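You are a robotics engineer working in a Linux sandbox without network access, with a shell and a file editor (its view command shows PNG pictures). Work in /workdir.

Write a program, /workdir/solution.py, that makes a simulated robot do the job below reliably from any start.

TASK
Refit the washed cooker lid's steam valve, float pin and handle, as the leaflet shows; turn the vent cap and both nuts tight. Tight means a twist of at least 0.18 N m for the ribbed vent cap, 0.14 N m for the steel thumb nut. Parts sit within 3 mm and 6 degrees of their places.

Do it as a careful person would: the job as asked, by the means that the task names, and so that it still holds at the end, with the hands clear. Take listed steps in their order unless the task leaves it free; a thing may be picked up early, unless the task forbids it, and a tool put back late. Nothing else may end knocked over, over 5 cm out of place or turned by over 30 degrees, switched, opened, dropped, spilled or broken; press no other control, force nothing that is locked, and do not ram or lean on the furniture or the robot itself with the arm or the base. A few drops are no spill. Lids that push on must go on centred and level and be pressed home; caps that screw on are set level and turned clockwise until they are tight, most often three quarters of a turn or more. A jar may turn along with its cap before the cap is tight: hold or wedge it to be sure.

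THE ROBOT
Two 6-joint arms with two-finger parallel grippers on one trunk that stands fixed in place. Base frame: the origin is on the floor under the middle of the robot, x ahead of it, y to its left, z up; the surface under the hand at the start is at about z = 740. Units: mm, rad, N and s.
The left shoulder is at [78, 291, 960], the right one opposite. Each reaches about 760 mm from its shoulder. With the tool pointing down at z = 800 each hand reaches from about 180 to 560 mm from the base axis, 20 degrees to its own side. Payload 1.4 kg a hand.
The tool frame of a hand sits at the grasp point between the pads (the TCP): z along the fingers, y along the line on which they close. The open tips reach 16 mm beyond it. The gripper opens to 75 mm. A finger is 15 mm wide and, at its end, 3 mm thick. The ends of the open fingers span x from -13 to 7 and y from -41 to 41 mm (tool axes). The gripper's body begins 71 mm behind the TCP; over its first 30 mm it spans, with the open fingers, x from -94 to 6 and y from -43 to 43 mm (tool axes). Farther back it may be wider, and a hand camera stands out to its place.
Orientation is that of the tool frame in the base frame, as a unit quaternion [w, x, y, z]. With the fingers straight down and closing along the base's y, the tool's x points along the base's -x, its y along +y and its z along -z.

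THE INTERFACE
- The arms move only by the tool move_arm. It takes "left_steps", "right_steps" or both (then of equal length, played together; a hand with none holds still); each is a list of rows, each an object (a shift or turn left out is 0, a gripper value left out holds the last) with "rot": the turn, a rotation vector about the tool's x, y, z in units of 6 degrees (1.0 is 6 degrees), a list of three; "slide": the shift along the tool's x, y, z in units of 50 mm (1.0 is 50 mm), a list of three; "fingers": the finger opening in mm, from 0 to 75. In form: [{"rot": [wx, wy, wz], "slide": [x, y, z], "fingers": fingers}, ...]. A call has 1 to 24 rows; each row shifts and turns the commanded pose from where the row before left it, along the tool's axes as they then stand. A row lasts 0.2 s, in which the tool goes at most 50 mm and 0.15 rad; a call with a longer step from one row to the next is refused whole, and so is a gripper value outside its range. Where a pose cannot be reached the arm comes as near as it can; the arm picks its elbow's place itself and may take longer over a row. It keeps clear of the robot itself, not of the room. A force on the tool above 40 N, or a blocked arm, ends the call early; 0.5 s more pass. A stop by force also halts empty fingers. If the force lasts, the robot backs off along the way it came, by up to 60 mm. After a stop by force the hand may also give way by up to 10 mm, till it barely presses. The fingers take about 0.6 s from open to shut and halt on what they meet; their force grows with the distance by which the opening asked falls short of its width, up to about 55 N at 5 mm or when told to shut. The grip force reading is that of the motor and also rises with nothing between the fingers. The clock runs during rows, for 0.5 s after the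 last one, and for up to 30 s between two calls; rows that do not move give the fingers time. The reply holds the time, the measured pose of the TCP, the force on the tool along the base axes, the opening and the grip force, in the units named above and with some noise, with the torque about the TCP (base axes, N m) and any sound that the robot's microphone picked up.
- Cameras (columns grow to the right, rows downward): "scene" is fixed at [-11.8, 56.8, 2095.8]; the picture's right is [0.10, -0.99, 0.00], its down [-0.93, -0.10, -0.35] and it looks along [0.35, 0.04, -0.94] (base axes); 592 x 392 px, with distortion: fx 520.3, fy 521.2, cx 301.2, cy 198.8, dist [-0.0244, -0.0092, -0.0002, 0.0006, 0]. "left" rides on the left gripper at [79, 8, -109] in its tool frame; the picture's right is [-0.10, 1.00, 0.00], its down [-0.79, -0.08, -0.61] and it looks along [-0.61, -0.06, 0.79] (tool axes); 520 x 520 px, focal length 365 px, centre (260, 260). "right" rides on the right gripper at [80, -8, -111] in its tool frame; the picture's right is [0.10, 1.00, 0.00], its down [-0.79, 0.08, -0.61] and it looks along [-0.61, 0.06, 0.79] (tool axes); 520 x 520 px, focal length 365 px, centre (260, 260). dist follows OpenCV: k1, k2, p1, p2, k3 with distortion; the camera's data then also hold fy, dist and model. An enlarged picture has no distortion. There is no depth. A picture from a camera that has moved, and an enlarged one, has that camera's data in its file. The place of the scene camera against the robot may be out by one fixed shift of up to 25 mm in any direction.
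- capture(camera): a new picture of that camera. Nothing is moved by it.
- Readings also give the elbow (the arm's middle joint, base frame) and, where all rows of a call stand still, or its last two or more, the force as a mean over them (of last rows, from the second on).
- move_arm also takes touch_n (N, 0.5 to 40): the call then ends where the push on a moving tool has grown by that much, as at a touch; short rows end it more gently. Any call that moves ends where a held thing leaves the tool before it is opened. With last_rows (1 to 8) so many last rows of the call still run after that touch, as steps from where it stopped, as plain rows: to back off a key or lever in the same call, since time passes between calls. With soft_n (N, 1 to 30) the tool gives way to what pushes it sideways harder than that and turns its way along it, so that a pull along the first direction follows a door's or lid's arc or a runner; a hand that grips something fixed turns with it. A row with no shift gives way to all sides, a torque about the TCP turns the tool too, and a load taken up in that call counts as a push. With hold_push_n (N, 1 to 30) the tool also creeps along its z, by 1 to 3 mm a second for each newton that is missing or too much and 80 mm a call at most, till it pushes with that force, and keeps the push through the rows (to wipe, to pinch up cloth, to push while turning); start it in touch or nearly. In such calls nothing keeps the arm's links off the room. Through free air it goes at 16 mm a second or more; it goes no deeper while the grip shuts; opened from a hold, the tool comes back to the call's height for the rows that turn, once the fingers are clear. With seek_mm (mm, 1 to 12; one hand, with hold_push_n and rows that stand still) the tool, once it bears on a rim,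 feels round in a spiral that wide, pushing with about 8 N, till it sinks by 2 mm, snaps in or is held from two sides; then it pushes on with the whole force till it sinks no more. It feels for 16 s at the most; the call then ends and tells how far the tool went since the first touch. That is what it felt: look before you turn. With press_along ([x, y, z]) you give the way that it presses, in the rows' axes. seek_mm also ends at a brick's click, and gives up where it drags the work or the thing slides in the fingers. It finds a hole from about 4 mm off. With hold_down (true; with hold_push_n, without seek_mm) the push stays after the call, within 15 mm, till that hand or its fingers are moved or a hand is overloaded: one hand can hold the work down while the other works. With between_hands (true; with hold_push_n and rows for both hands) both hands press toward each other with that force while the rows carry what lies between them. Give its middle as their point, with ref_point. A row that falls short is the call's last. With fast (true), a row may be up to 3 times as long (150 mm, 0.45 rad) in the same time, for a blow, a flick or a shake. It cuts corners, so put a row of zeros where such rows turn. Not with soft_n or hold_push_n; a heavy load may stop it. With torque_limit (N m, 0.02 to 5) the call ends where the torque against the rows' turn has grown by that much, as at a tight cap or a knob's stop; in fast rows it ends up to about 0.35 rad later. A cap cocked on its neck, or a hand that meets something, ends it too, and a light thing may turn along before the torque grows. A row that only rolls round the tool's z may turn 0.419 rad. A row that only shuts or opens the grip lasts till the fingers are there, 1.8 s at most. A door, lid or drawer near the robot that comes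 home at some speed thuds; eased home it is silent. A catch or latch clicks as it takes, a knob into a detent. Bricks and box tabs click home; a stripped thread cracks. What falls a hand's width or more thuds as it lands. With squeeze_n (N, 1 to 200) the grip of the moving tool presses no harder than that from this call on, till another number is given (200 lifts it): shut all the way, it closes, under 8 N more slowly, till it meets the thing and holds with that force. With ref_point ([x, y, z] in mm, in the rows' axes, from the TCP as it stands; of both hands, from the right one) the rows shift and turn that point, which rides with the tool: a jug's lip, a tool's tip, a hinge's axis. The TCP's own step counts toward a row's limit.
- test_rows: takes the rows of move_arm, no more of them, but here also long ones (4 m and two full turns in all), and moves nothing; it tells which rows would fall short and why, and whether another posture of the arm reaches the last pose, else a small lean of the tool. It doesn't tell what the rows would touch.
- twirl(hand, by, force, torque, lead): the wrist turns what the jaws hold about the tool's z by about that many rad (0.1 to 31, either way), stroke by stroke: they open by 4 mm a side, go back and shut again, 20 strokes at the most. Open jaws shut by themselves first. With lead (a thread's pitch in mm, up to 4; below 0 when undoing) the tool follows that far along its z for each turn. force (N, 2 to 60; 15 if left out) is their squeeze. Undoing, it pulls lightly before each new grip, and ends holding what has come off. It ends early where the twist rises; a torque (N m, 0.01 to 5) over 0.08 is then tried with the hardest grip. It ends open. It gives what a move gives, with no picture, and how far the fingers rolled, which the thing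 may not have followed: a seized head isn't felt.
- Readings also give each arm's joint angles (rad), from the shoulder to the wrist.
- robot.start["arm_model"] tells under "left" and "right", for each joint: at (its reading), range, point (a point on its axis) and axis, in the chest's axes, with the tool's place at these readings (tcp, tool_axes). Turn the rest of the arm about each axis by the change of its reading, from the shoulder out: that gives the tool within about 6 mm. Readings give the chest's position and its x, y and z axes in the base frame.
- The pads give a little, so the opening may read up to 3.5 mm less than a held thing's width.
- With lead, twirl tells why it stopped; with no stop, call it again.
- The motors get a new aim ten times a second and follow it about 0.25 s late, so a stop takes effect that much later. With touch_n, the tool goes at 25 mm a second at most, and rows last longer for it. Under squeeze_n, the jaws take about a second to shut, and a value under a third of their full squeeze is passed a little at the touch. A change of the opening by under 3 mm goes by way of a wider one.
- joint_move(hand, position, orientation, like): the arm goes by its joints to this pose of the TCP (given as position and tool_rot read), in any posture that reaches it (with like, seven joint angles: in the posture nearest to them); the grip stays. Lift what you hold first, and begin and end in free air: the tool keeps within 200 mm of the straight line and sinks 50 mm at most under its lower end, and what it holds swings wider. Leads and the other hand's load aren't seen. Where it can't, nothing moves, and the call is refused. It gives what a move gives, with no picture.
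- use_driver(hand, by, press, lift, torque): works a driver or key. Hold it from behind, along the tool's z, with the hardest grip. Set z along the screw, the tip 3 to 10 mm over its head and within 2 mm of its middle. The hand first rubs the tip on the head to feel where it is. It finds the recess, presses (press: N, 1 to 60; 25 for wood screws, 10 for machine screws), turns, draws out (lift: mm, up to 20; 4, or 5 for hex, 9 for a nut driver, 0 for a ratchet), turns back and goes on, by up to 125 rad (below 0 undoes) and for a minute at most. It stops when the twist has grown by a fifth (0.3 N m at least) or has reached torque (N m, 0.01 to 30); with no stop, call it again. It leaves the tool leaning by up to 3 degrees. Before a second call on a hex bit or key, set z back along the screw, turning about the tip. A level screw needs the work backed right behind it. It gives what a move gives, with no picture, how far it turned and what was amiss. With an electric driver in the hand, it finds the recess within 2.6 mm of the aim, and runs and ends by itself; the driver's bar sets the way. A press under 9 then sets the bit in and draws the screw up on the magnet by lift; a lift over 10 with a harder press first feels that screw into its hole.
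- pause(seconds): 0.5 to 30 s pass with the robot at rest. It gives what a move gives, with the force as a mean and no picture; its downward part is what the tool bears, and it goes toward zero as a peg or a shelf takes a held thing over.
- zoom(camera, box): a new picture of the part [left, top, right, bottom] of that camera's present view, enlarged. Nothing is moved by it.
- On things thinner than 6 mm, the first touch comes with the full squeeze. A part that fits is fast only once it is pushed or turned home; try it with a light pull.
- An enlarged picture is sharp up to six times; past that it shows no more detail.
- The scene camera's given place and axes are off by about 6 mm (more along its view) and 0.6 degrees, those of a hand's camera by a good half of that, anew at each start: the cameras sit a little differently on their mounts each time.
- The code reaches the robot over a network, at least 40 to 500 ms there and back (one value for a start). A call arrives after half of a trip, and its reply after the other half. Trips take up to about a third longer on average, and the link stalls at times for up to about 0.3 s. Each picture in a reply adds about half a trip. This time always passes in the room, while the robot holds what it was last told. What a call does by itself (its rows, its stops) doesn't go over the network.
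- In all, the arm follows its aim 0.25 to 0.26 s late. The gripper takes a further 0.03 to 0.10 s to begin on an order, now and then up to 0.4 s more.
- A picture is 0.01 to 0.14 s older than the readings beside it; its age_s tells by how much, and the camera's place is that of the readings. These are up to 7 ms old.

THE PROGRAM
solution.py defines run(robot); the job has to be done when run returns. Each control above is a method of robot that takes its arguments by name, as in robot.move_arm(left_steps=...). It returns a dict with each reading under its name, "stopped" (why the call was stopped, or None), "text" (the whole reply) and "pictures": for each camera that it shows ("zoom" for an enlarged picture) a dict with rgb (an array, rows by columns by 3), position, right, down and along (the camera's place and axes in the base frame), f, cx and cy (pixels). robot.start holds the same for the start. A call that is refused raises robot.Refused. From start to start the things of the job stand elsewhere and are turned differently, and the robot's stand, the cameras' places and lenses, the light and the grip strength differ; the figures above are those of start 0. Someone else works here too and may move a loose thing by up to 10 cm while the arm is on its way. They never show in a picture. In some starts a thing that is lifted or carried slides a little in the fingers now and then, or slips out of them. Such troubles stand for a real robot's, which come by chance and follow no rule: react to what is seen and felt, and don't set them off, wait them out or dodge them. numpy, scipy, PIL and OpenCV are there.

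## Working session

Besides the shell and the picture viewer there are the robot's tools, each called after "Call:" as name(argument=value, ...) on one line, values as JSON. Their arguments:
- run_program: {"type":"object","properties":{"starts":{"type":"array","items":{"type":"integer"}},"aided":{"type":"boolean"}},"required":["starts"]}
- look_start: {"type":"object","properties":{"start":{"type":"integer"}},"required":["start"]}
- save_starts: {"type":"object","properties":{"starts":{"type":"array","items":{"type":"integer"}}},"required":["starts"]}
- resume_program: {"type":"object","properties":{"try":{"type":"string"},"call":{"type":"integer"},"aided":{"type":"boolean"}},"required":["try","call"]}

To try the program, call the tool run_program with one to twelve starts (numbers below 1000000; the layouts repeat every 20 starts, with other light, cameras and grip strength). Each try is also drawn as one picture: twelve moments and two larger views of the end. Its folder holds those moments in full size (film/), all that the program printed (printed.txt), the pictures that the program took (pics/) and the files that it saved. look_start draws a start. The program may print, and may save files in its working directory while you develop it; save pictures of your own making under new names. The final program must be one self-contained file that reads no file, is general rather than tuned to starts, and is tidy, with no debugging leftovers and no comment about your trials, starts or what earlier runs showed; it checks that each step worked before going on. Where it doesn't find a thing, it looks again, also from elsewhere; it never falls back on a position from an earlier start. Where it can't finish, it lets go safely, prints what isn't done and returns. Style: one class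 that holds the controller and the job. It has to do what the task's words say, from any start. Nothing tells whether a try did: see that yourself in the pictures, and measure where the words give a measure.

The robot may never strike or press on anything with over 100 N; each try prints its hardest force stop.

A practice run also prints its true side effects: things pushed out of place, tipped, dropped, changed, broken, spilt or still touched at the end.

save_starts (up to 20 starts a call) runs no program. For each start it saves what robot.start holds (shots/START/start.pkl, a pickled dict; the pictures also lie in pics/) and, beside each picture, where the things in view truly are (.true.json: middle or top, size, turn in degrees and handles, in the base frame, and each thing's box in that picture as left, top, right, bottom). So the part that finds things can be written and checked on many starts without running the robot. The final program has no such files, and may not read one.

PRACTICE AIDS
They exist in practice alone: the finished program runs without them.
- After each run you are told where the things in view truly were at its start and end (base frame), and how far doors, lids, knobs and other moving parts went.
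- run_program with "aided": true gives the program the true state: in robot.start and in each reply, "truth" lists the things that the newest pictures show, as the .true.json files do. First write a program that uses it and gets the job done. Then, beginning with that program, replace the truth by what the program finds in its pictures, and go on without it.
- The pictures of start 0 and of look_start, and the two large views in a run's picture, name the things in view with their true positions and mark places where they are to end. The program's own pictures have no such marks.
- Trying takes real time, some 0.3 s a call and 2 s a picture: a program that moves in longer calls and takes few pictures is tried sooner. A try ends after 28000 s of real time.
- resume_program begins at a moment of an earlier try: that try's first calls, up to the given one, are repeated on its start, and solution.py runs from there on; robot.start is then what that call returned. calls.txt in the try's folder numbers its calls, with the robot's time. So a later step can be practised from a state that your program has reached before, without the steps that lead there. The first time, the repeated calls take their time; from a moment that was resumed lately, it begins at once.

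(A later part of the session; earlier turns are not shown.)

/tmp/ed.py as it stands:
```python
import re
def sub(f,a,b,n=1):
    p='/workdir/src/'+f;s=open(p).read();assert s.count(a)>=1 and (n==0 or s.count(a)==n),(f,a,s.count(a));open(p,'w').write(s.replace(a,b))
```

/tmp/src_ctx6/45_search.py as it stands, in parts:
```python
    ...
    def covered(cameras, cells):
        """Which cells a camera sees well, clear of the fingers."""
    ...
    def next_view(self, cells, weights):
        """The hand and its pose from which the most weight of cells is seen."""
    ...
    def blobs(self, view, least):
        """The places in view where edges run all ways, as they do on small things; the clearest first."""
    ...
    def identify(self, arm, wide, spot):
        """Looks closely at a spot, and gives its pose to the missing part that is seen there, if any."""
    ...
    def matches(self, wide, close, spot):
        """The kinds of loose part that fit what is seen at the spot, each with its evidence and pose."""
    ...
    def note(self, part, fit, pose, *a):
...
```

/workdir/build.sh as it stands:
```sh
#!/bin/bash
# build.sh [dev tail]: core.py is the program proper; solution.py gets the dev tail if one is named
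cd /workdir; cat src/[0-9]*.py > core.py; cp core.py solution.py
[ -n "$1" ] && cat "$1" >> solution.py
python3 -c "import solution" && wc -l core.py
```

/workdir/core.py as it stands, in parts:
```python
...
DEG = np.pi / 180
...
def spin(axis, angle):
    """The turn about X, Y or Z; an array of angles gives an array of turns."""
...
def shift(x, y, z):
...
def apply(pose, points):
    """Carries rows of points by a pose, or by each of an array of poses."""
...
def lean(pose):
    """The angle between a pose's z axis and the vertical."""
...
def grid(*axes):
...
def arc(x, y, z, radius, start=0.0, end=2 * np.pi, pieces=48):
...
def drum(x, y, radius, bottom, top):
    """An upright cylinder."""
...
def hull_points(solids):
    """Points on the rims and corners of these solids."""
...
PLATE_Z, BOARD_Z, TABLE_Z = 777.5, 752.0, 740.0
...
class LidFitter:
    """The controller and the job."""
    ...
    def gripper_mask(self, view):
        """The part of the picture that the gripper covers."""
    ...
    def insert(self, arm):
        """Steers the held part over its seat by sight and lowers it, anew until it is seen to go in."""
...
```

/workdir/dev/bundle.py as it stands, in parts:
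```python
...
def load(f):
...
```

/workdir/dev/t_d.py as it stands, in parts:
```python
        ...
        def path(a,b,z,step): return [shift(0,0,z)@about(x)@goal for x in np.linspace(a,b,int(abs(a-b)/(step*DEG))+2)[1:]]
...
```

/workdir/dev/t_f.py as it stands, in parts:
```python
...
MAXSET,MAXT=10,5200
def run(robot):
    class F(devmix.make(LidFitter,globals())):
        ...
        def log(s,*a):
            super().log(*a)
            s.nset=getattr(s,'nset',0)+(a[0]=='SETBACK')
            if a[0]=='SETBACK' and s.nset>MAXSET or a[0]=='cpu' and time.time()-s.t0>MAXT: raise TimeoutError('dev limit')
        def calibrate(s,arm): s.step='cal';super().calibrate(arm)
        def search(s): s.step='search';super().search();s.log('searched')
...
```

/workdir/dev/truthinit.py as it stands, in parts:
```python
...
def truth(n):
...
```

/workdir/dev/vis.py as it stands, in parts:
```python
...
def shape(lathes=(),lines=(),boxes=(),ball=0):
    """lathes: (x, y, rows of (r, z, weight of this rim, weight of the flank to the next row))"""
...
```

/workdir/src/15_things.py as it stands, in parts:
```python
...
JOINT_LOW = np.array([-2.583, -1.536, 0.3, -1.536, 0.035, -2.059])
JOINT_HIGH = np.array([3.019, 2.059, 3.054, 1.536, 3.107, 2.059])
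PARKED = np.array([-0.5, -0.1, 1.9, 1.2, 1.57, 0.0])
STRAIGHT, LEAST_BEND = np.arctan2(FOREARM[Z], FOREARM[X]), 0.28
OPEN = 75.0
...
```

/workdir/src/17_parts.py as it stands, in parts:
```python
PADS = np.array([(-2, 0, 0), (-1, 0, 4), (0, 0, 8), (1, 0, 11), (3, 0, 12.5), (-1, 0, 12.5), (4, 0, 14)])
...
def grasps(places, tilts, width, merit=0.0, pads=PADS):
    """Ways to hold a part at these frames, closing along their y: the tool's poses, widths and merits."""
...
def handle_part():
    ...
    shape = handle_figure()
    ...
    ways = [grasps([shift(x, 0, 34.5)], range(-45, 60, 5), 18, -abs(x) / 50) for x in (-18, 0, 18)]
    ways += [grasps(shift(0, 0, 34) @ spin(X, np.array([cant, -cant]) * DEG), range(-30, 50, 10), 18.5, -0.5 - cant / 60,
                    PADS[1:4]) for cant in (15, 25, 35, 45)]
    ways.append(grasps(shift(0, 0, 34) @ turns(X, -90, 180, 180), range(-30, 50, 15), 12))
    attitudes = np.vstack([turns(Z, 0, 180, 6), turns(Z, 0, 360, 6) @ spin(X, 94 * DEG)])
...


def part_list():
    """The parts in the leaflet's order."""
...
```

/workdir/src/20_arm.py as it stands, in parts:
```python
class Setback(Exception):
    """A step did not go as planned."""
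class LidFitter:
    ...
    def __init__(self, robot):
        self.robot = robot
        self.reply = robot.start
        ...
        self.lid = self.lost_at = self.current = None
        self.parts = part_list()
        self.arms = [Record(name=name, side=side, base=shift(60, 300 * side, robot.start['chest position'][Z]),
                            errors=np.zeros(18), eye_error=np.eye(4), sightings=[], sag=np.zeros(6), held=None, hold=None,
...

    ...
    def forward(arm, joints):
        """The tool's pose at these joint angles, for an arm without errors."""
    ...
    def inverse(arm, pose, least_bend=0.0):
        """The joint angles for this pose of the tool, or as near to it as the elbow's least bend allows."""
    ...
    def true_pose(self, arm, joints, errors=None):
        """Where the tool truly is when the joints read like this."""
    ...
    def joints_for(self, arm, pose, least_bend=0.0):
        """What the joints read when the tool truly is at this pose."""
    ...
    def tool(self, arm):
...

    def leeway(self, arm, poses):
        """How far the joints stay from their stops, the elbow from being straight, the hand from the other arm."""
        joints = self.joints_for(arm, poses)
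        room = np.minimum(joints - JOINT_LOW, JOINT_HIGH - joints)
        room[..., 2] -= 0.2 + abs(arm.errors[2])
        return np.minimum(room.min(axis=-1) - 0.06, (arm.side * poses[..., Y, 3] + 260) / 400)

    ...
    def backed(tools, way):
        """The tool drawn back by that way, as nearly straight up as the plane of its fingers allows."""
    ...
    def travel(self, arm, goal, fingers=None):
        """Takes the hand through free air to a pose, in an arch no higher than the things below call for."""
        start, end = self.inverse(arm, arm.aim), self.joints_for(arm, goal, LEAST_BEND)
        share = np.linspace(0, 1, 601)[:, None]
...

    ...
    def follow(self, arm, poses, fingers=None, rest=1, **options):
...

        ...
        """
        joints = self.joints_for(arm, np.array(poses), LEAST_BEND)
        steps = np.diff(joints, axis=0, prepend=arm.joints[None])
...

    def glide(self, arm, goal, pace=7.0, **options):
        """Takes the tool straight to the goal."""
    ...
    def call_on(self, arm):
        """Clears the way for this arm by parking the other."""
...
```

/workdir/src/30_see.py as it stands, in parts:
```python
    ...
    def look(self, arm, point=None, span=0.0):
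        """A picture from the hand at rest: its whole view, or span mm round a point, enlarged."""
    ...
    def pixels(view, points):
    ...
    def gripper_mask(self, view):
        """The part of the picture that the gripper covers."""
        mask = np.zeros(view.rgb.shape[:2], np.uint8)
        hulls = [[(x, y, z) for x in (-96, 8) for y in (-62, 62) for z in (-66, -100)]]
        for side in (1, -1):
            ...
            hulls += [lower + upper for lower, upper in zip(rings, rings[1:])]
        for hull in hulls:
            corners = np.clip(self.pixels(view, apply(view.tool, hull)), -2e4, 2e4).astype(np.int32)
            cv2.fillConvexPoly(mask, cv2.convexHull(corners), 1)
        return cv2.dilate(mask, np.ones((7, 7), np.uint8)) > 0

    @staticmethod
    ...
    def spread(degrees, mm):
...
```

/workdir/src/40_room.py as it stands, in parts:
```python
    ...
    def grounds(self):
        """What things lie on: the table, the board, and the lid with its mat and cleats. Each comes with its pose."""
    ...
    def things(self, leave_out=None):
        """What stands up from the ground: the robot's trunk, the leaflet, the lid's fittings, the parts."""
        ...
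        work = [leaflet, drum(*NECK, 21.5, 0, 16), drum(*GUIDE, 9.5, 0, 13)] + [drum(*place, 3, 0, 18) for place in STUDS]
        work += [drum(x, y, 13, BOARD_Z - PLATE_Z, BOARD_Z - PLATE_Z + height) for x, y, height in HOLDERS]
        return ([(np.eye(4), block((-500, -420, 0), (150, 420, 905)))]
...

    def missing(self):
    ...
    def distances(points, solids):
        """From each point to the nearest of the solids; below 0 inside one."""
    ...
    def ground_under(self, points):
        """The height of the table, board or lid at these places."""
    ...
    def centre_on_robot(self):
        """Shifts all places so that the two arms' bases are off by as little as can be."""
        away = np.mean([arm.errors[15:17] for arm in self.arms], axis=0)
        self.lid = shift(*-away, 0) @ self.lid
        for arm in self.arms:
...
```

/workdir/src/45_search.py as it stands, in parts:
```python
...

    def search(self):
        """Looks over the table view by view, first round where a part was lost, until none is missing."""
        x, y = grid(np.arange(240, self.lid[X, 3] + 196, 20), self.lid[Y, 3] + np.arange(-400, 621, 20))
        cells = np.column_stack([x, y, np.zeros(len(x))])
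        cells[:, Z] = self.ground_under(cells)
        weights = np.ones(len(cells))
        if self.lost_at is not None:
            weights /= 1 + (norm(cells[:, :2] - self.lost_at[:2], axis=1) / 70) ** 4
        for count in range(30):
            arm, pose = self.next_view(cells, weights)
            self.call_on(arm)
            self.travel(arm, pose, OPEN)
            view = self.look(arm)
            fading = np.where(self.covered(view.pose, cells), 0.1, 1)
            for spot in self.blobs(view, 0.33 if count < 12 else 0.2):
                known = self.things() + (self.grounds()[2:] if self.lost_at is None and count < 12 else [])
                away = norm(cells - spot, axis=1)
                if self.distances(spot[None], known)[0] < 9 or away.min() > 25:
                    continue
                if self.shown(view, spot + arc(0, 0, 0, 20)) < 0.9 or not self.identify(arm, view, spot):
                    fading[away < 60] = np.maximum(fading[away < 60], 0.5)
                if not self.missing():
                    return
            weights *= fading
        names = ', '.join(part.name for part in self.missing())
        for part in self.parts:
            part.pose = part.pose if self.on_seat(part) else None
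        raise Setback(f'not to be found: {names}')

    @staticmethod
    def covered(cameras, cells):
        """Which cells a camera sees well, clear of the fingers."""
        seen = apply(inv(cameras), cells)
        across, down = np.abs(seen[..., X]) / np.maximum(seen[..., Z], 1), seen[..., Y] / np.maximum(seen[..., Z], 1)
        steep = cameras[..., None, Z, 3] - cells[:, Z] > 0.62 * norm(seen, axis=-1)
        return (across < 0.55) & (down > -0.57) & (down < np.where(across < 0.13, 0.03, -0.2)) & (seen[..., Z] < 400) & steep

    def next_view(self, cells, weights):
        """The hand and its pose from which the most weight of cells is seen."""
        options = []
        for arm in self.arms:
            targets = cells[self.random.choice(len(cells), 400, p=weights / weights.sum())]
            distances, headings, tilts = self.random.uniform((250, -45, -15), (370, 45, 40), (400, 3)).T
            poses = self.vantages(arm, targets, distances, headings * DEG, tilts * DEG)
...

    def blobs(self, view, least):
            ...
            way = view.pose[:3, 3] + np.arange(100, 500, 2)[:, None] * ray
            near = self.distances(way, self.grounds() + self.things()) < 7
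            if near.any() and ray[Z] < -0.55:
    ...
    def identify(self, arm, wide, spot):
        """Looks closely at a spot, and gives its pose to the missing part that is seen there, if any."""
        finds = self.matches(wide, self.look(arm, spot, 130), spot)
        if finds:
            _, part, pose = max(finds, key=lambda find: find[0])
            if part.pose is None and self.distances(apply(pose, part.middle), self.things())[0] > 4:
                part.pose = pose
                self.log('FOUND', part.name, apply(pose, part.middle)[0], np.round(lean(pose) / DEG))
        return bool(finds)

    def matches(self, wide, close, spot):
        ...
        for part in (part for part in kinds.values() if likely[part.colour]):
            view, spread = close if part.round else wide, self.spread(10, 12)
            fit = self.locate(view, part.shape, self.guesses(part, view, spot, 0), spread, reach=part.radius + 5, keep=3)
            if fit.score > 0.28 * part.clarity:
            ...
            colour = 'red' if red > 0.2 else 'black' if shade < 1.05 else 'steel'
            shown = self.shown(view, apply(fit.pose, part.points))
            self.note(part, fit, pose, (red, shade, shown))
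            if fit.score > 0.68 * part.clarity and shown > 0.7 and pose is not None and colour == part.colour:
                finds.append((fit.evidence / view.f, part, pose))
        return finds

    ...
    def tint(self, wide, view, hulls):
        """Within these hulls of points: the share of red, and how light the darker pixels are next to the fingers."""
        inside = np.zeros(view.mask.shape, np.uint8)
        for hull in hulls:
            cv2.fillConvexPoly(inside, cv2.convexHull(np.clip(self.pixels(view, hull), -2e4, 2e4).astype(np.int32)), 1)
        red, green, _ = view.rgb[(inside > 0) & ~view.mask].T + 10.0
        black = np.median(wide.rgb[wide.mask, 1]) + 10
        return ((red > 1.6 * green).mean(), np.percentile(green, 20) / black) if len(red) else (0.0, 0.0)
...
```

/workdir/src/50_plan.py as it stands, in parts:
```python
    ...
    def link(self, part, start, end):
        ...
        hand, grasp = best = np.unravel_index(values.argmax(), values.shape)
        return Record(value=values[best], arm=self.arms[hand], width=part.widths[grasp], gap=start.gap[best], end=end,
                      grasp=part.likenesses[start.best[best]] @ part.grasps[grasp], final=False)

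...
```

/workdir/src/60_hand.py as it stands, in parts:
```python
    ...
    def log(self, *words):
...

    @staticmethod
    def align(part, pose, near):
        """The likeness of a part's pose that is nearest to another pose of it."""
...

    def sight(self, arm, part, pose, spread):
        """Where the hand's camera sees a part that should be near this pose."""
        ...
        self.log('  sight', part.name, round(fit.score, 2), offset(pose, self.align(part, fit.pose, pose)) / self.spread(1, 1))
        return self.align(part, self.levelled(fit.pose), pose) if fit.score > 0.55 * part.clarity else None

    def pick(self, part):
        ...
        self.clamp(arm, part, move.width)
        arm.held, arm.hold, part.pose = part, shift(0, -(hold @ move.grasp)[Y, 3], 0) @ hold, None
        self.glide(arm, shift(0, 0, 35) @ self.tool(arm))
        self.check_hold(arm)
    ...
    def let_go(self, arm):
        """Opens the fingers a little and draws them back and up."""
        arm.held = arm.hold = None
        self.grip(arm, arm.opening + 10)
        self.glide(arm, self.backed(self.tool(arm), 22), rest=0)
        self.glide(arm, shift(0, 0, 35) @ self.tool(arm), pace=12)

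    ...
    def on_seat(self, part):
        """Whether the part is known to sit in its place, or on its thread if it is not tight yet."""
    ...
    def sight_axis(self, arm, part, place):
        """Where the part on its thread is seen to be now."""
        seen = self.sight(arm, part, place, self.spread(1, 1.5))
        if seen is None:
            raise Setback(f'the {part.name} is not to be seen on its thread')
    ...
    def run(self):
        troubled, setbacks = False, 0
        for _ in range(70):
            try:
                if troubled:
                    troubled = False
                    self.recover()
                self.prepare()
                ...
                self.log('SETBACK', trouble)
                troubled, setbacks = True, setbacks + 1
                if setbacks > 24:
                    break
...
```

```bash
cd /tmp; cat > /tmp/e1.py <<'E'
from ed import sub
sub('15_things.py',"STRAIGHT, LEAST_BEND","AHEAD = np.array([0, 0.4, 1.4, np.pi - 1.8, np.pi / 2, 0])  # The posture in which an arm reads its place best.\nSTRAIGHT, LEAST_BEND")
sub('20_arm.py','''    def leeway(self, arm, poses):
        """How far the joints stay from their stops, the elbow from being straight, the hand from the other arm."""
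        joints = self.joints_for(arm, poses)
        room = np.minimum(joints - JOINT_LOW, JOINT_HIGH - joints)
        room[..., 2] -= 0.2 + abs(arm.errors[2])
''','''    def drift(self, arm):
        """How far the places that this arm measures lie from the robot's own."""
        return (self.true_pose(arm, AHEAD) - self.forward(arm, AHEAD))[:3, 3]

    def within_reach(self, arm, poses):
        """The joint readings for these poses, drawn in till the elbow keeps its least bend, as read and in truth."""
        drift = self.drift(arm)
        nearest = self.forward(arm, self.inverse(arm, shift(*-drift) @ poses, LEAST_BEND))
        return self.joints_for(arm, shift(*drift) @ nearest, LEAST_BEND)

    def leeway(self, arm, poses):
        """How far the joints stay from their stops, the elbow from being straight, the hand from the other arm."""
        joints = np.array([self.joints_for(arm, poses), self.inverse(arm, shift(*-self.drift(arm)) @ poses)])
        room = np.minimum(joints - JOINT_LOW, JOINT_HIGH - joints).min(axis=0)
        room[..., 2] -= 0.25
''')
sub('20_arm.py',"self.joints_for(arm, goal, LEAST_BEND)","self.within_reach(arm, goal)")
sub('20_arm.py',"self.joints_for(arm, np.array(poses), LEAST_BEND)","self.within_reach(arm, np.array(poses))")
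sub('20_arm.py',"        self.parts = part_list()\n","        self.parts, self.setbacks = part_list(), 0\n")
sub('40_room.py','''        """Shifts all places so that the two arms' bases are off by as little as can be."""
        away = np.mean([arm.errors[15:17] for arm in self.arms], axis=0)
''','''        """Shifts all places so that they agree with the robot's own as well as can be."""
        away = np.mean([self.drift(arm)[:2] for arm in self.arms], axis=0)
''')
# the ball's likeness
sub('50_plan.py','''        return Record(value=values[best], arm=self.arms[hand], width=part.widths[grasp], gap=start.gap[best], end=end,
                      grasp=part.likenesses[start.best[best]] @ part.grasps[grasp], final=False)''',
'''        likeness = part.likenesses[start.best[best]]
        return Record(value=values[best], arm=self.arms[hand], width=part.widths[grasp], gap=start.gap[best], end=end,
                      likeness=likeness, grasp=likeness @ part.grasps[grasp], final=False)''')
sub('60_hand.py',"        arm.held, arm.hold, part.pose = part, shift(0, -(hold @ move.grasp)[Y, 3], 0) @ hold, None\n",
"        arm.held, part.pose = part, None\n        arm.hold = shift(0, -(hold @ move.grasp)[Y, 3], 0) @ hold @ move.likeness\n")
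sub('60_hand.py','''        """Opens the fingers a little and draws them back and up."""''','''        """Opens the fingers a little and draws them back, the farther the more one lies under the other, and up."""''')
sub('60_hand.py',"        self.glide(arm, self.backed(self.tool(arm), 22), rest=0)\n","        tool = self.tool(arm)\n        self.glide(arm, self.backed(tool, 22 + 28 * abs(tool[Z, Y])))\n")
sub('60_hand.py',"def sight(self, arm, part, pose, spread):","def sight(self, arm, part, pose, spread, least=0.55):")
sub('60_hand.py',"pose) if fit.score > 0.55 * part.clarity else None","pose) if fit.score > least * part.clarity else None")
sub('60_hand.py',"self.spread(1, 1.5))\n        if seen is None","self.spread(1, 1.5), 0.42)\n        if seen is None")
sub('60_hand.py',"        troubled, setbacks = False, 0\n","        troubled = False\n")
sub('60_hand.py',"                troubled, setbacks = True, setbacks + 1\n                if setbacks > 24:","                troubled, self.setbacks = True, self.setbacks + 1\n                if self.setbacks > 24:")
sub('17_parts.py','''    ways += [grasps(shift(0, 0, 34) @ spin(X, np.array([cant, -cant]) * DEG), range(-30, 50, 10), 18.5, -0.5 - cant / 60,
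                    PADS[1:4]) for cant in (15, 25, 35, 45)]
''','''    for cant, width, merit in ((15, 18.5, -0.75), (25, 18.5, -0.9), (35, 18.5, -1.1), (45, 18.5, -1.25), (60, 16, -2),
                               (120, 16, -2)):
        places = shift(0, 0, 34) @ spin(X, np.array([cant, -cant]) * DEG)
        ways.append(grasps(places, range(-30, 50, 10), width, merit, PADS[1:4]))
''')
s=open('/workdir/src/45_search.py').read()
a=s.index('    def search(self):');b=s.index('    @staticmethod\n    def covered')
s=s[:a]+'''    def search(self):
        """Looks over the table view by view, first round where a part was lost, until none is missing."""
        x, y = grid(np.arange(200, self.lid[X, 3] + 196, 20), self.lid[Y, 3] + np.arange(-420, 641, 20))
        cells = np.column_stack([x, y, np.zeros(len(x))])
        cells[:, Z] = self.ground_under(cells)
        weights, examined = np.where(x < 260, 0.15, 1), np.zeros((0, 3))
        if self.lost_at is not None:
            weights = 0.01 * weights + 1 / (1 + (norm(cells[:, :2] - self.lost_at[:2], axis=1) / 70) ** 4)
        for count in range(30):
            arm, pose = self.next_view(cells, weights)
            self.call_on(arm)
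            self.travel(arm, pose, OPEN)
            view = self.look(arm)
            fading = np.where(self.covered(view.pose, cells), 0.1, 1)
            for spot in self.blobs(self.masked(view), 0.33 if count < 12 else 0.2):
                away = norm(cells - spot, axis=1)
                on_lid = self.lost_at is None and count < 12 and self.distances(spot[None], self.grounds()[2:])[0] < 9
                worn = (norm(examined - spot, axis=1) < 12).sum() > 1 + count // 10
                if on_lid or worn or away.min() > 20 or not self.shown(self.masked(view), spot):
                    continue
                whole = self.shown(view, spot + arc(0, 0, 0, 20)) > 0.9
                examined = np.vstack([examined, spot]) if whole else examined
                if not (whole and self.identify(arm, view, spot)):
                    fading[away < 60] = np.maximum(fading[away < 60], 0.5)
                if not self.missing():
                    return
            weights *= fading
        names = ', '.join(part.name for part in self.missing())
        for part in self.parts:
            part.pose = part.pose if self.on_seat(part) else None
        self.setbacks += 8
        raise Setback(f'not to be found: {names}')

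    def masked(self, view):
        """The view without the small things that are known."""
        hulls = [apply(pose, hull_points([solid])) for pose, solid in self.things() if solid.half.max() < 50]
        return Record(**{**vars(view), 'mask': view.mask | self.silhouette(view, hulls)})

'''+s[b:]
open('/workdir/src/45_search.py','w').write(s)
sub('45_search.py',"self.random.choice(len(cells), 400, p","self.random.choice(len(cells), 700, p")
sub('45_search.py',"uniform((250, -45, -15), (370, 45, 40), (400, 3))","uniform((250, -70, -35), (370, 70, 40), (700, 3))")
sub('45_search.py',"near = self.distances(way, self.grounds() + self.things()) < 7","near = self.distances(way, self.grounds()) < 7")
sub('45_search.py','''        """Looks closely at a spot, and gives its pose to the missing part that is seen there, if any."""
        finds = self.matches(wide, self.look(arm, spot, 130), spot)
        if finds:
            _, part, pose = max(finds, key=lambda find: find[0])
            if part.pose is None and self.distances(apply(pose, part.middle), self.things())[0] > 4:
                part.pose = pose
                self.log('FOUND', part.name, apply(pose, part.middle)[0], np.round(lean(pose) / DEG))
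        return bool(finds)
''','''        """Looks closely at a spot, and gives its pose to the part that is seen there. Tells if there is one."""
        finds = self.matches(wide, self.look(arm, spot, 130), spot)
        if not finds:
            return False
        _, part, pose = max(finds, key=lambda find: find[0])
        for other in self.parts:
            if other.pose is not None and not self.on_seat(other):
                if self.distances(apply(other.pose, other.middle), [(pose, solid) for solid in part.solids])[0] < 4:
                    other.pose = None
        part.pose = pose
        self.log('FOUND', part.name, apply(pose, part.middle)[0], np.round(lean(pose) / DEG))
        return True
''')
sub('45_search.py',"            view, spread = close if part.round else wide, self.spread(10, 12)\n","            bare, spread = close if part.round else wide, self.spread(10, 12)\n            view = self.masked(bare)\n")
sub('45_search.py','''            shown = self.shown(view, apply(fit.pose, part.points))
            self.note(part, fit, pose, (red, shade, shown))
            if fit.score > 0.68 * part.clarity and shown > 0.7 and pose is not None and colour == part.colour:
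                finds.append((fit.evidence / view.f, part, pose))
''','''            points = apply(fit.pose, part.points)
            shown = self.shown(bare, points) > 0.7 and self.shown(view, points) > 0.5
            self.note(part, fit, pose, (red, shade, shown))
            if fit.score > 0.68 * part.clarity and shown and pose is not None and colour == part.colour:
                if self.distances(apply(pose, part.middle), self.things())[0] > 4:
                    finds.append((fit.evidence / view.f, part, pose))
''')
sub('45_search.py','''        inside = np.zeros(view.mask.shape, np.uint8)
        for hull in hulls:
            cv2.fillConvexPoly(inside, cv2.convexHull(np.clip(self.pixels(view, hull), -2e4, 2e4).astype(np.int32)), 1)
        red, green, _ = view.rgb[(inside > 0) & ~view.mask].T + 10.0
''','''        red, green, _ = view.rgb[self.silhouette(view, hulls, 1) & ~view.mask].T + 10.0
''')
sub('30_see.py','''        mask = np.zeros(view.rgb.shape[:2], np.uint8)
        hulls = [[(x''','''        hulls = [[(x''')
sub('30_see.py','''        for hull in hulls:
            corners = np.clip(self.pixels(view, apply(view.tool, hull)), -2e4, 2e4).astype(np.int32)
            cv2.fillConvexPoly(mask, cv2.convexHull(corners), 1)
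        return cv2.dilate(mask, np.ones((7, 7), np.uint8)) > 0
''','''        return self.silhouette(view, [apply(view.tool, hull) for hull in hulls])

    def silhouette(self, view, hulls, brush=7):
        """The pixels that these hulls of points cover, painted with a brush that wide."""
        mask = np.zeros(view.rgb.shape[:2], np.uint8)
        for hull in hulls:
            cv2.fillConvexPoly(mask, cv2.convexHull(np.clip(self.pixels(view, hull), -2e4, 2e4).astype(np.int32)), 1)
        return cv2.dilate(mask, np.ones((brush, brush), np.uint8)) > 0
''')
sub('45_search.py',"        return Record(**{**vars(view), 'mask': view.mask | self","        hulls = [hull for hull in hulls if apply(inv(view.pose), hull)[:, Z].min() > 20]\n        return Record(**{**vars(view), 'mask': view.mask | self")
E
python3 e1.py; cd /workdir; python3 - <<'E'
p='dev/t_f.py';s=open(p).read()
s=s.replace("if a[0]=='SETBACK' and s.nset>MAXSET or a[0]=='cpu' and time.time()-s.t0>MAXT: raise TimeoutError('dev limit')","if not getattr(s,'over',0) and (a[0]=='SETBACK' and s.nset>MAXSET or time.time()-s.t0>MAXT): s.over=1;raise TimeoutError('dev limit')\n        def travel(s,*a): s.log('   steer travel');return super().travel(*a)")
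open(p,'w').write(s)
E
./build.sh; sed -n '/def matches/,/return finds/p' src/45_search.py
```

```text
1517 core.py
    def matches(self, wide, close, spot):
        """The kinds of loose part that fit what is seen at the spot, each with its evidence and pose."""
        kinds = {part.kind: part for part in [part for part in self.parts if not self.on_seat(part)] + self.missing()}
        red, shade = self.tint(wide, close, [spot + arc(0, 0, 0, 14)])
        likely, finds = {'red': red > 0.03, 'black': shade < 1.6, 'steel': red < 0.4}, []
        for part in (part for part in kinds.values() if likely[part.colour]):
            bare, spread = close if part.round else wide, self.spread(10, 12)
            view = self.masked(bare)
            fit = self.locate(view, part.shape, self.guesses(part, view, spot, 0), spread, reach=part.radius + 5, keep=3)
            if fit.score > 0.28 * part.clarity:
                guesses = self.guesses(part, view, apply(fit.pose, part.middle)[0], part.radius + 10)
                fit = self.locate(view, part.shape, guesses, spread, reach=0.3 * part.radius + 2, keep=5)
            pose = self.grounded(part, view, fit.pose)
            red, shade = self.tint(wide, view, [apply(fit.pose, hull_points([solid])) for solid in part.solids])
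            colour = 'red' if red > 0.2 else 'black' if shade < 1.05 else 'steel'
            points = apply(fit.pose, part.points)
            shown = self.shown(bare, points) > 0.7 and self.shown(view, points) > 0.5
            self.note(part, fit, pose, (red, shade, shown))
            if fit.score > 0.68 * part.clarity and shown and pose is not None and colour == part.colour:
                if self.distances(apply(pose, part.middle), self.things())[0] > 4:
                    finds.append((fit.evidence / view.f, part, pose))
        return finds
```

```bash
cd /tmp; cat > /tmp/e2.py <<'E'
from ed import sub
sub('45_search.py','''        """Looks closely at a spot, and gives its pose to the part that is seen there. Tells if there is one."""
        finds = self.matches(wide, self.look(arm, spot, 130), spot)
        if not finds:
            return False
        _, part, pose = max(finds, key=lambda find: find[0])
        for other in self.parts:
            if other.pose is not None and not self.on_seat(other):
                if self.distances(apply(other.pose, other.middle), [(pose, solid) for solid in part.solids])[0] < 4:
                    other.pose = None
        part.pose = pose
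        self.log('FOUND', part.name, apply(pose, part.middle)[0], np.round(lean(pose) / DEG))
        return True
''','''        """Looks closely at a spot and tells if a part lies there. A missing one gets that pose.

        What was taken for another part within it is missing again.
        """
        finds = self.matches(wide, self.look(arm, spot, 130), spot)
        if not finds:
            return False
        _, part, pose = max(finds, key=lambda find: find[0])
        if part.pose is None:
            solids = [(pose, solid) for solid in part.solids]
            for other in self.parts:
                if other.pose is not None and self.distances(apply(other.pose, other.middle), solids)[0] < 2:
                    other.pose = None
            part.pose = pose
            self.log('FOUND', part.name, apply(pose, part.middle)[0], np.round(lean(pose) / DEG))
        return True
''')
E
python3 e2.py; cd /workdir; ./build.sh; cat > dev/sv.py <<'E'
# sv.py RUN x y : blobs (masked) near a place in the saved wide search views
import sys,glob,pickle,numpy as np,cv2
sys.path[:0]=['/workdir','/workdir/dev']
from core import *
np.set_printoptions(precision=2,suppress=True,linewidth=200)
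run=sys.argv[1];P=np.array([float(a) for a in sys.argv[2:5]]);lim=int(sys.argv[5])
s=LidFitter(Record(start=pickle.load(open('/workdir/shots/0/start.pkl','rb'))));tiles=[]
for f in sorted(glob.glob(f'/workdir/runs/{run}/v/*.pkl'))[:lim]:
    d=pickle.load(open(f,'rb'))
    if d['step']!='search' or d['point'] is not None: continue
    v=Record(**d);v.rgb=cv2.imdecode(d['png'],1);v.maps={};v.mask=s.gripper_mask(v);s.lid=d['lid']
    if s.shown(v,P+arc(0,0,0,20))<.9: continue
    m=s.masked(v);B=np.array(list(s.blobs(m,.33))+[[0,0,0]]);B2=np.array(list(s.blobs(m,.2))+[[0,0,0]])
    print(d['id'],'dist',round(norm(v.pose[:3,3]-P)),'nblobs',len(B)-1,len(B2)-1,'nearest',norm(B-P,axis=1).min().round(1),norm(B2-P,axis=1).min().round(1))
    u=s.pixels(v,P)[0].astype(int);im=v.rgb.copy();im[m.mask&~cv2.erode(m.mask.astype('uint8'),np.ones((3,3))).astype(bool)]=(0,255,0)
    for b in s.pixels(v,B2): cv2.circle(im,tuple(b.astype(int).tolist()),1,(255,0,0),-1)
    im=np.pad(im,((60,60),(60,60),(0,0)));tiles.append(cv2.resize(im[u[1]:u[1]+120,u[0]:u[0]+120],(300,300)))
tiles=tiles[:12]+[np.zeros((300,300,3),'uint8')]*(-len(tiles[:12])%4)
cv2.imwrite('/tmp/a.png',np.vstack([np.hstack(tiles[k:k+4]) for k in range(0,len(tiles),4)])[...,::-1])
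E
python3 - <<'E'
import sys;sys.path.insert(0,'/workdir/dev')
import truthinit
print([(t['name'],t['centre']) for t in truthinit.truth(17)])
import pickle;d=pickle.load(open('/workdir/runs/035_start77/v/0099.pkl','rb'));print(d['lid'][:3,3])
E
```

```text
1521 core.py
[('orange sealing ring', [422.0, 150.0, 756.0]), ('steam valve body', [495.0, 146.0, 766.0]), ('steel valve ball', [433.0, 329.0, 760.0]), ('red float pin', [379.0, 278.0, 751.0]), ('bow handle', [348.0, -267.0, 760.0]), ('ribbed vent cap', [597.0, 232.0, 771.0]), ('steel thumb nut', [577.0, -331.0, 759.0]), ('steel thumb nut', [557.0, -248.0, 759.0]), ('spare cooker lid', [515.0, -83.0, 776.0]), ('grey work board', [560.0, 47.0, 755.0])]
[529.59065636 -85.38349289 777.5       ]
```

```bash
cd /workdir; OMP_NUM_THREADS=1 python3 dev/sv.py 035_start77 447.6 326.6 760 260
```

```text
91 dist 407 nblobs 3 4 nearest 75.4 75.4
97 dist 329 nblobs 9 9 nearest 3.5 3.5
115 dist 340 nblobs 3 4 nearest 101.8 4.9
191 dist 454 nblobs 7 7 nearest 79.9 79.9
228 dist 348 nblobs 3 4 nearest 78.6 11.8
240 dist 329 nblobs 2 6 nearest 62.0 7.9
246 dist 280 nblobs 6 7 nearest 4.4 4.4
252 dist 436 nblobs 2 2 nearest 78.9 78.9
302 dist 280 nblobs 1 4 nearest 100.5 5.0
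319 dist 466 nblobs 1 3 nearest 100.8 79.6
417 dist 347 nblobs 9 10 nearest 70.2 70.2
434 dist 246 nblobs 2 2 nearest 3.1 3.1
439 dist 450 nblobs 4 5 nearest 78.8 78.8
500 dist 447 nblobs 10 10 nearest 79.0 79.0
537 dist 317 nblobs 3 4 nearest 58.9 9.5
551 dist 433 nblobs 2 4 nearest 76.5 16.6
556 dist 315 nblobs 5 6 nearest 101.4 8.3
```

View /tmp/a.png

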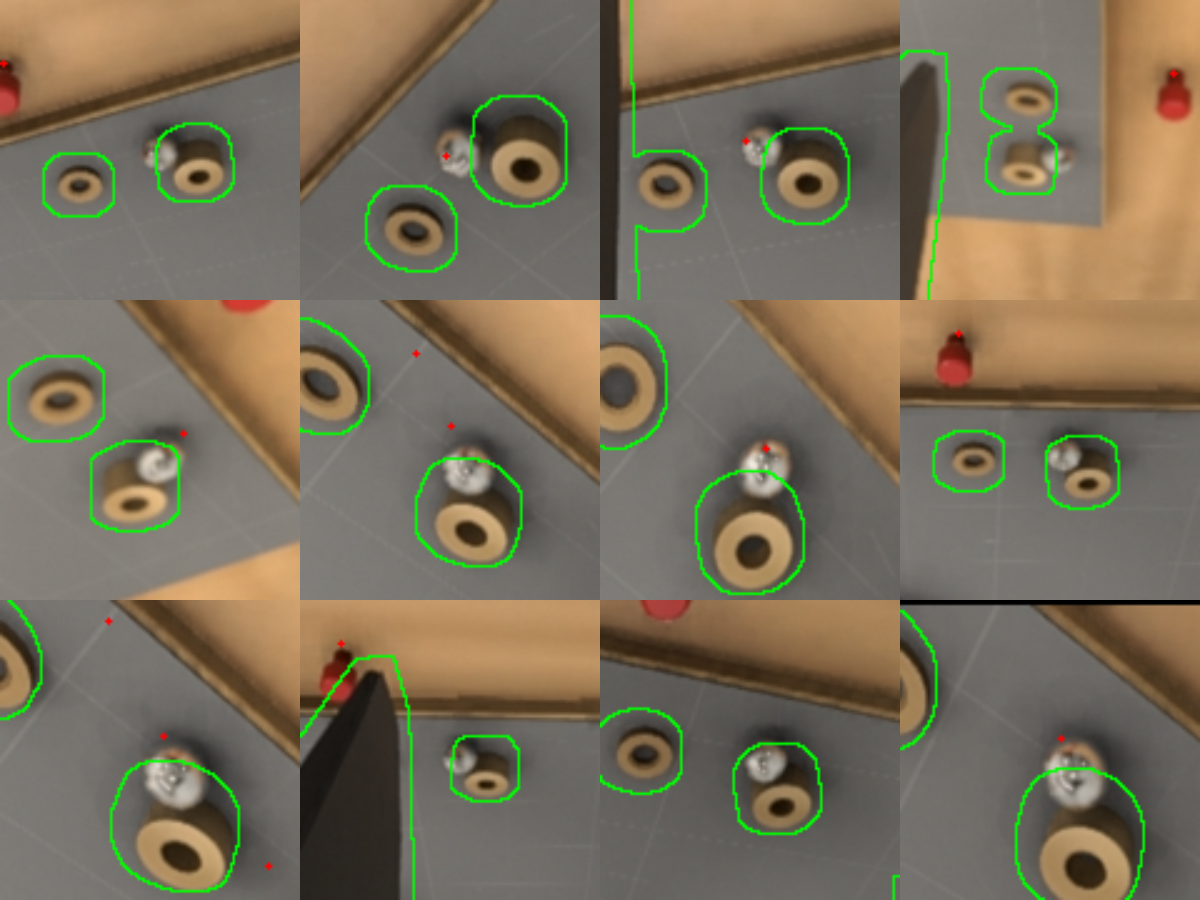

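```bash
cd /tmp; cat > /tmp/e2.py <<'E'
from ed import sub
sub('45_search.py',"view.mask | self.silhouette(view, hulls)}","view.mask | self.silhouette(view, hulls, 1)}")
sub('40_room.py',"drum(x, y, 13, BOARD_Z","drum(x, y, 12, BOARD_Z")
E
python3 e2.py; cd /workdir; ./build.sh; OMP_NUM_THREADS=1 python3 dev/sv.py 035_start77 447.6 326.6 760 260 | awk '{printf "%s:%s/%s ",$1,$8,$9}'; python3 - <<'E'
p='/workdir/dev/pl2.py';s=open(p).read()
s=s.replace("    return s\ndef story","""    import os
    if os.environ.get('PITCH'):
        for a in s.arms: a.errors[3]=float(os.environ['PITCH'])*DEG;a.errors[15:]-=s.drift(a)
    else:
      for f in sorted(glob.glob('/workdir/runs/03[1-9]_start*/state_*.pkl'))[::-1]:
        if int(f.split('start')[1].split('/')[0])%20==n:
            for a,b in zip(s.arms,pickle.load(open(f,'rb'))['arms']): a.errors=b.errors;a.errors[15:]-=s.drift(a)
            break
    return s
def story""")
open(p,'w').write(s)
E
export OMP_NUM_THREADS=1; (python3 dev/pl2.py 0 1 2 3 4 5 6 7 8 9 > /tmp/p1 &  python3 dev/pl2.py 10 11 12 13 14 15 16 17 18 19 > /tmp/p2; wait); cat /tmp/p1 /tmp/p2 | cut -c1-420
```

```text
1521 core.py
91:75.4/3.9 97:3.4/3.4 115:5.5/5.5 191:79.9/79.9 228:10.2/10.2 240:3.5/3.5 246:3.2/3.2 252:78.9/17.8 302:3.7/3.7 319:100.8/11.9 417:70.2/6.0 434:2.7/2.7 439:78.8/78.8 500:79.0/79.0 537:5.0/5.0 551:76.5/6.0 556:4.5/4.5 0 33s pin: l -1.7 w16+7 h-2 t-1>h-120 t0 @366,130,90 / l -2.3 w16+7 h-120 t-40>h-30 t50
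1 7s 
2 8s pin: l -2.2 w16+7 h60 t55>h-45 t55
3 37s nut: l -2.4 w22+7 h-27 t41 c15>h75 t-50
4 10s ring: l -2.2 w55+7 h61 t53>h-30 t50 | cap: stroke l 67.5 t55 | pin: l -0.3 w16+7 h-0 t20>h-45 t20 @360,0,0 / r -1.4 w16+7 h45 t40>h15 t40
5 8s 
6 9s 
7 10s 
8 24s ring: l -1.2 w55+7 h-0 t10>h-45 t10 @360,0,0 / r -3.1 w55+7 h45 t50>h15 t55 | body: r -1.8 w34+7 h46 t55>h15 t55 | ball: r -2.3 w16+7 h45 t48>h15 t53 | cap: r -2.3 w52+7 h45 t60>h15 t60 / stroke r 52.5 t60 | pin: l -3.5 w16+7 h-15 t55>h-45 t55 @360,0,0 / r -1.6 w16+7 h45 t50>h15 t50 | nut: stroke l 90.0 t60 | nut: r -3.6 w22+7 h-1 t45>h15 t45 / stroke r 97.5 t45
9 9s 
10 7s 
11 16s handle: r -2.6 w12+7 h76 t15>h0 t15 c72 @320,-306,18 / r -0.3 w18+7 h-0 t10>h90 t10
12 10s 
13 8s 
14 39s nut: r -2.1 w22+7 h-64 t32 c14>h90 t30 c15 @360,132,90 / l -1.7 w22+7 h90 t-35>h-15 t55
15 47s pin: l -1.5 w16+7 h-3 t-2>h-60 t0 @326,-70,90 / r -2.3 w16+7 h120 t-40>h15 t50
16 14s pin: l -2.3 w16+7 h-15 t55>h-45 t55 | nut: r -2.0 w22+7 h7 t46>h150 t-45 | nut: r -2.5 w22+4 h14 t40>h15 t40
17 9s 
18 10s 
19 38s nut: r -3.3 w22+7 h-0 t50>h90 t-22 c-15 @359,7,107 / r -1.6 w22+7 h90 t50>h-75 t-40
```

```bash
cd /workdir; export OMP_NUM_THREADS=1; (PITCH=7 python3 dev/pl2.py 4 8 9 16 11 > /tmp/p1 &  PITCH=-7 python3 dev/pl2.py 4 8 9 16 11 > /tmp/p2; wait); cat /tmp/p1 /tmp/p2 | cut -c1-520; ./build.sh dev/t_f.py; cat dev/mock.py | head -30
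```

```text
4 9s ring: l -2.3 w55+7 h61 t53>h-30 t50 | cap: stroke l 67.5 t55 | pin: l -0.3 w16+7 h-0 t20>h-30 t20 @360,140,0 / r -1.4 w16+7 h60 t40>h15 t40
8 24s ring: l -1.2 w55+7 h-0 t10>h-30 t10 @360,140,0 / r -3.1 w55+7 h60 t50>h15 t55 | body: r -1.8 w34+7 h46 t55>h15 t55 | ball: r -2.3 w16+7 h60 t48>h15 t53 | cap: r -2.3 w52+7 h45 t60>h15 t60 / stroke r 52.5 t60 | pin: l -3.6 w16+7 h-15 t55>h-75 t55 @360,0,0 / r -1.6 w16+7 h45 t50>h15 t50 | nut: stroke l 90.0 t60 | nut: r -3.6 w22+7 h-1 t45>h15 t45 / stroke r 97.5 t45
9 8s 
16 15s pin: l -2.3 w16+7 h0 t55>h-45 t55 | nut: r -2.0 w22+7 h7 t46>h150 t-45 | nut: r -2.5 w22+4 h14 t40>h15 t40
11 16s handle: r -2.7 w12+7 h76 t15>h0 t15 c72 @320,-306,18 / r -0.3 w18+7 h-0 t10>h90 t10
4 18s ring: l -3.5 w55+7 h61 t53>h-15 t55 | body: l -2.2 w34+7 h-91 t54 c31>h-30 t55 | ball: l -1.9 w16+7 h26 t48>h-30 t53 | cap: l -2.6 w52+7 h-1 t55>h-30 t55 / stroke l 52.5 t60 | pin: l -0.3 w16+7 h-0 t20>h-45 t20 @360,0,0 / r -1.6 w16+7 h45 t50>h15 t50 | nut: stroke l 97.5 t60
1521 core.py
# mock.py RUN_startN [fail rate]: the job's logic on an ideal robot, from the parts as found
import sys,glob,pickle,time,collections;sys.path.insert(0,'/workdir/dev');sys.path.insert(0,'/workdir')
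from core import *
import core
np.set_printoptions(precision=2,suppress=True,linewidth=200)
class Fake:
    class Refused(Exception): pass
    def __init__(r):
        r.start=pickle.load(open('/workdir/shots/0/start.pkl','rb'));r.st=dict(r.start,stopped=None);r.n=collections.Counter();r.rows=0;r.T={};r.low=[];r.width=0
    def out(r):
        for h,T in r.T.items(): r.st[h+'_position']=T[:3,3].tolist();r.st[h+'_tool_rot']=np.roll(Rotation.from_matrix(T[:3,:3]).as_quat(),1).tolist()
        return dict(r.st)
    def move_arm(r,left_steps=None,right_steps=None,**k):
        h='left' if left_steps else 'right';r.n['move']+=1;r.st['stopped']=None;s=r.s;arm=next(a for a in s.arms if a.name==h)
        rows=left_steps or right_steps;r.rows+=len(rows);assert len(rows)<=24
        for w in rows:
            a,b=np.array(w['rot'])*6*DEG,np.array(w['slide'])*50
            assert norm(a)<=.15 and norm(b)<=50,(a,b)
            r.T[h]=r.T[h]@nudge(np.eye(4),np.r_[a,b])
            if 'fingers' in w: r.st[h+'_opening']=w['fingers'] or r.width-1
            P=s.true_pose(arm,s.inverse(arm,r.T[h]));c=s.clearance(P[None],r.st[h+'_opening'],s.cur)[0]
            if c<-1: r.low.append((s.cur.name,round(float(c),1)))
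        r.st[h+'_moment']=[0,0,0]
        if 'torque_limit' in k:
            s.cur.done=getattr(s.cur,'done',0)+len(rows)*7.5
            if s.cur.done>s.cur.turns*360: r.st['stopped']='torque grew'
        elif r.st[h+'_opening']<r.width and getattr(s.cur,'done',0)>getattr(s.cur,'turns',9)*360: r.st[h+'_moment']=[0,0,.5]
        return r.out()
    def pause(r,**k): r.n['pause']+=1;r.st['stopped']=None;return r.out()
    def joint_move(r,**k): r.n['joint']+=1;r.st['stopped']=None;return r.out()
Traceback (most recent call last):
  File "/workdir/dev/pl2.py", line 33, in story
    try: m=s.plan(p)
           ~~~~~~^^^
  File "/workdir/core.py", line 1151, in plan
    self.lose(part, part.pose, 'lies where no hand can take it')
    ~~~~~~~~~^^^^^^^^^^^^^^^^^^^^^^^^^^^^^^^^^^^^^^^^^^^^^^^^^^^
  File "/workdir/core.py", line 1059, in lose
    raise Setback(f'the {part.name} {why}')
core.Setback: the sealing ring lies where no hand can take it

During handling of the above exception, another exception occurred:

Traceback (most recent call last):
  File "/workdir/dev/pl2.py", line 50, in <module>
    o=story(s,p)
  File "/workdir/dev/pl2.py", line 34, in story
    except Setback as e: o.append(f'FAIL@{p.pose[:3,3].round()} l{lean(p.pose)/DEG:.0f} ax{p.pose[:3,2].round(1)}');break
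                                          ~~~~~~^^^^^^
TypeError: 'NoneType' object is not subscriptable
```

```bash
cd /workdir; export OMP_NUM_THREADS=1; timeout 500 python3 dev/mock.py 031_start49 2>&1 | tail -8 | cut -c1-250
```

```text
STROKE left 135.0 tilt 25 [ 8.99  0.   23.56]
PLAN float pin left -1.22 final 15.8 7
PLAN handle right -1.23 final 18.5 7
PLAN left nut right -1.31 final 21.72 7
STROKE left 210.0 tilt 15 [ 3.72  0.   21.14]
PLAN right nut right -0.67 final 21.72 7
STROKE right 187.5 tilt 15 [ 3.72  0.   21.14]
{'move': 513, 'joint': 131, 'pause': 35, 'pic': 155} 3044 rows; cpu 25 low {'sealing ring': -19.3, 'valve body': -3.7, 'valve ball': -3.0, 'float pin': -5.8, 'handle': -10.0}
```

```bash
cd /workdir; ./build.sh dev/t_f.py; cp core.py dev/core_036.py
```

```text
1521 core.py
```

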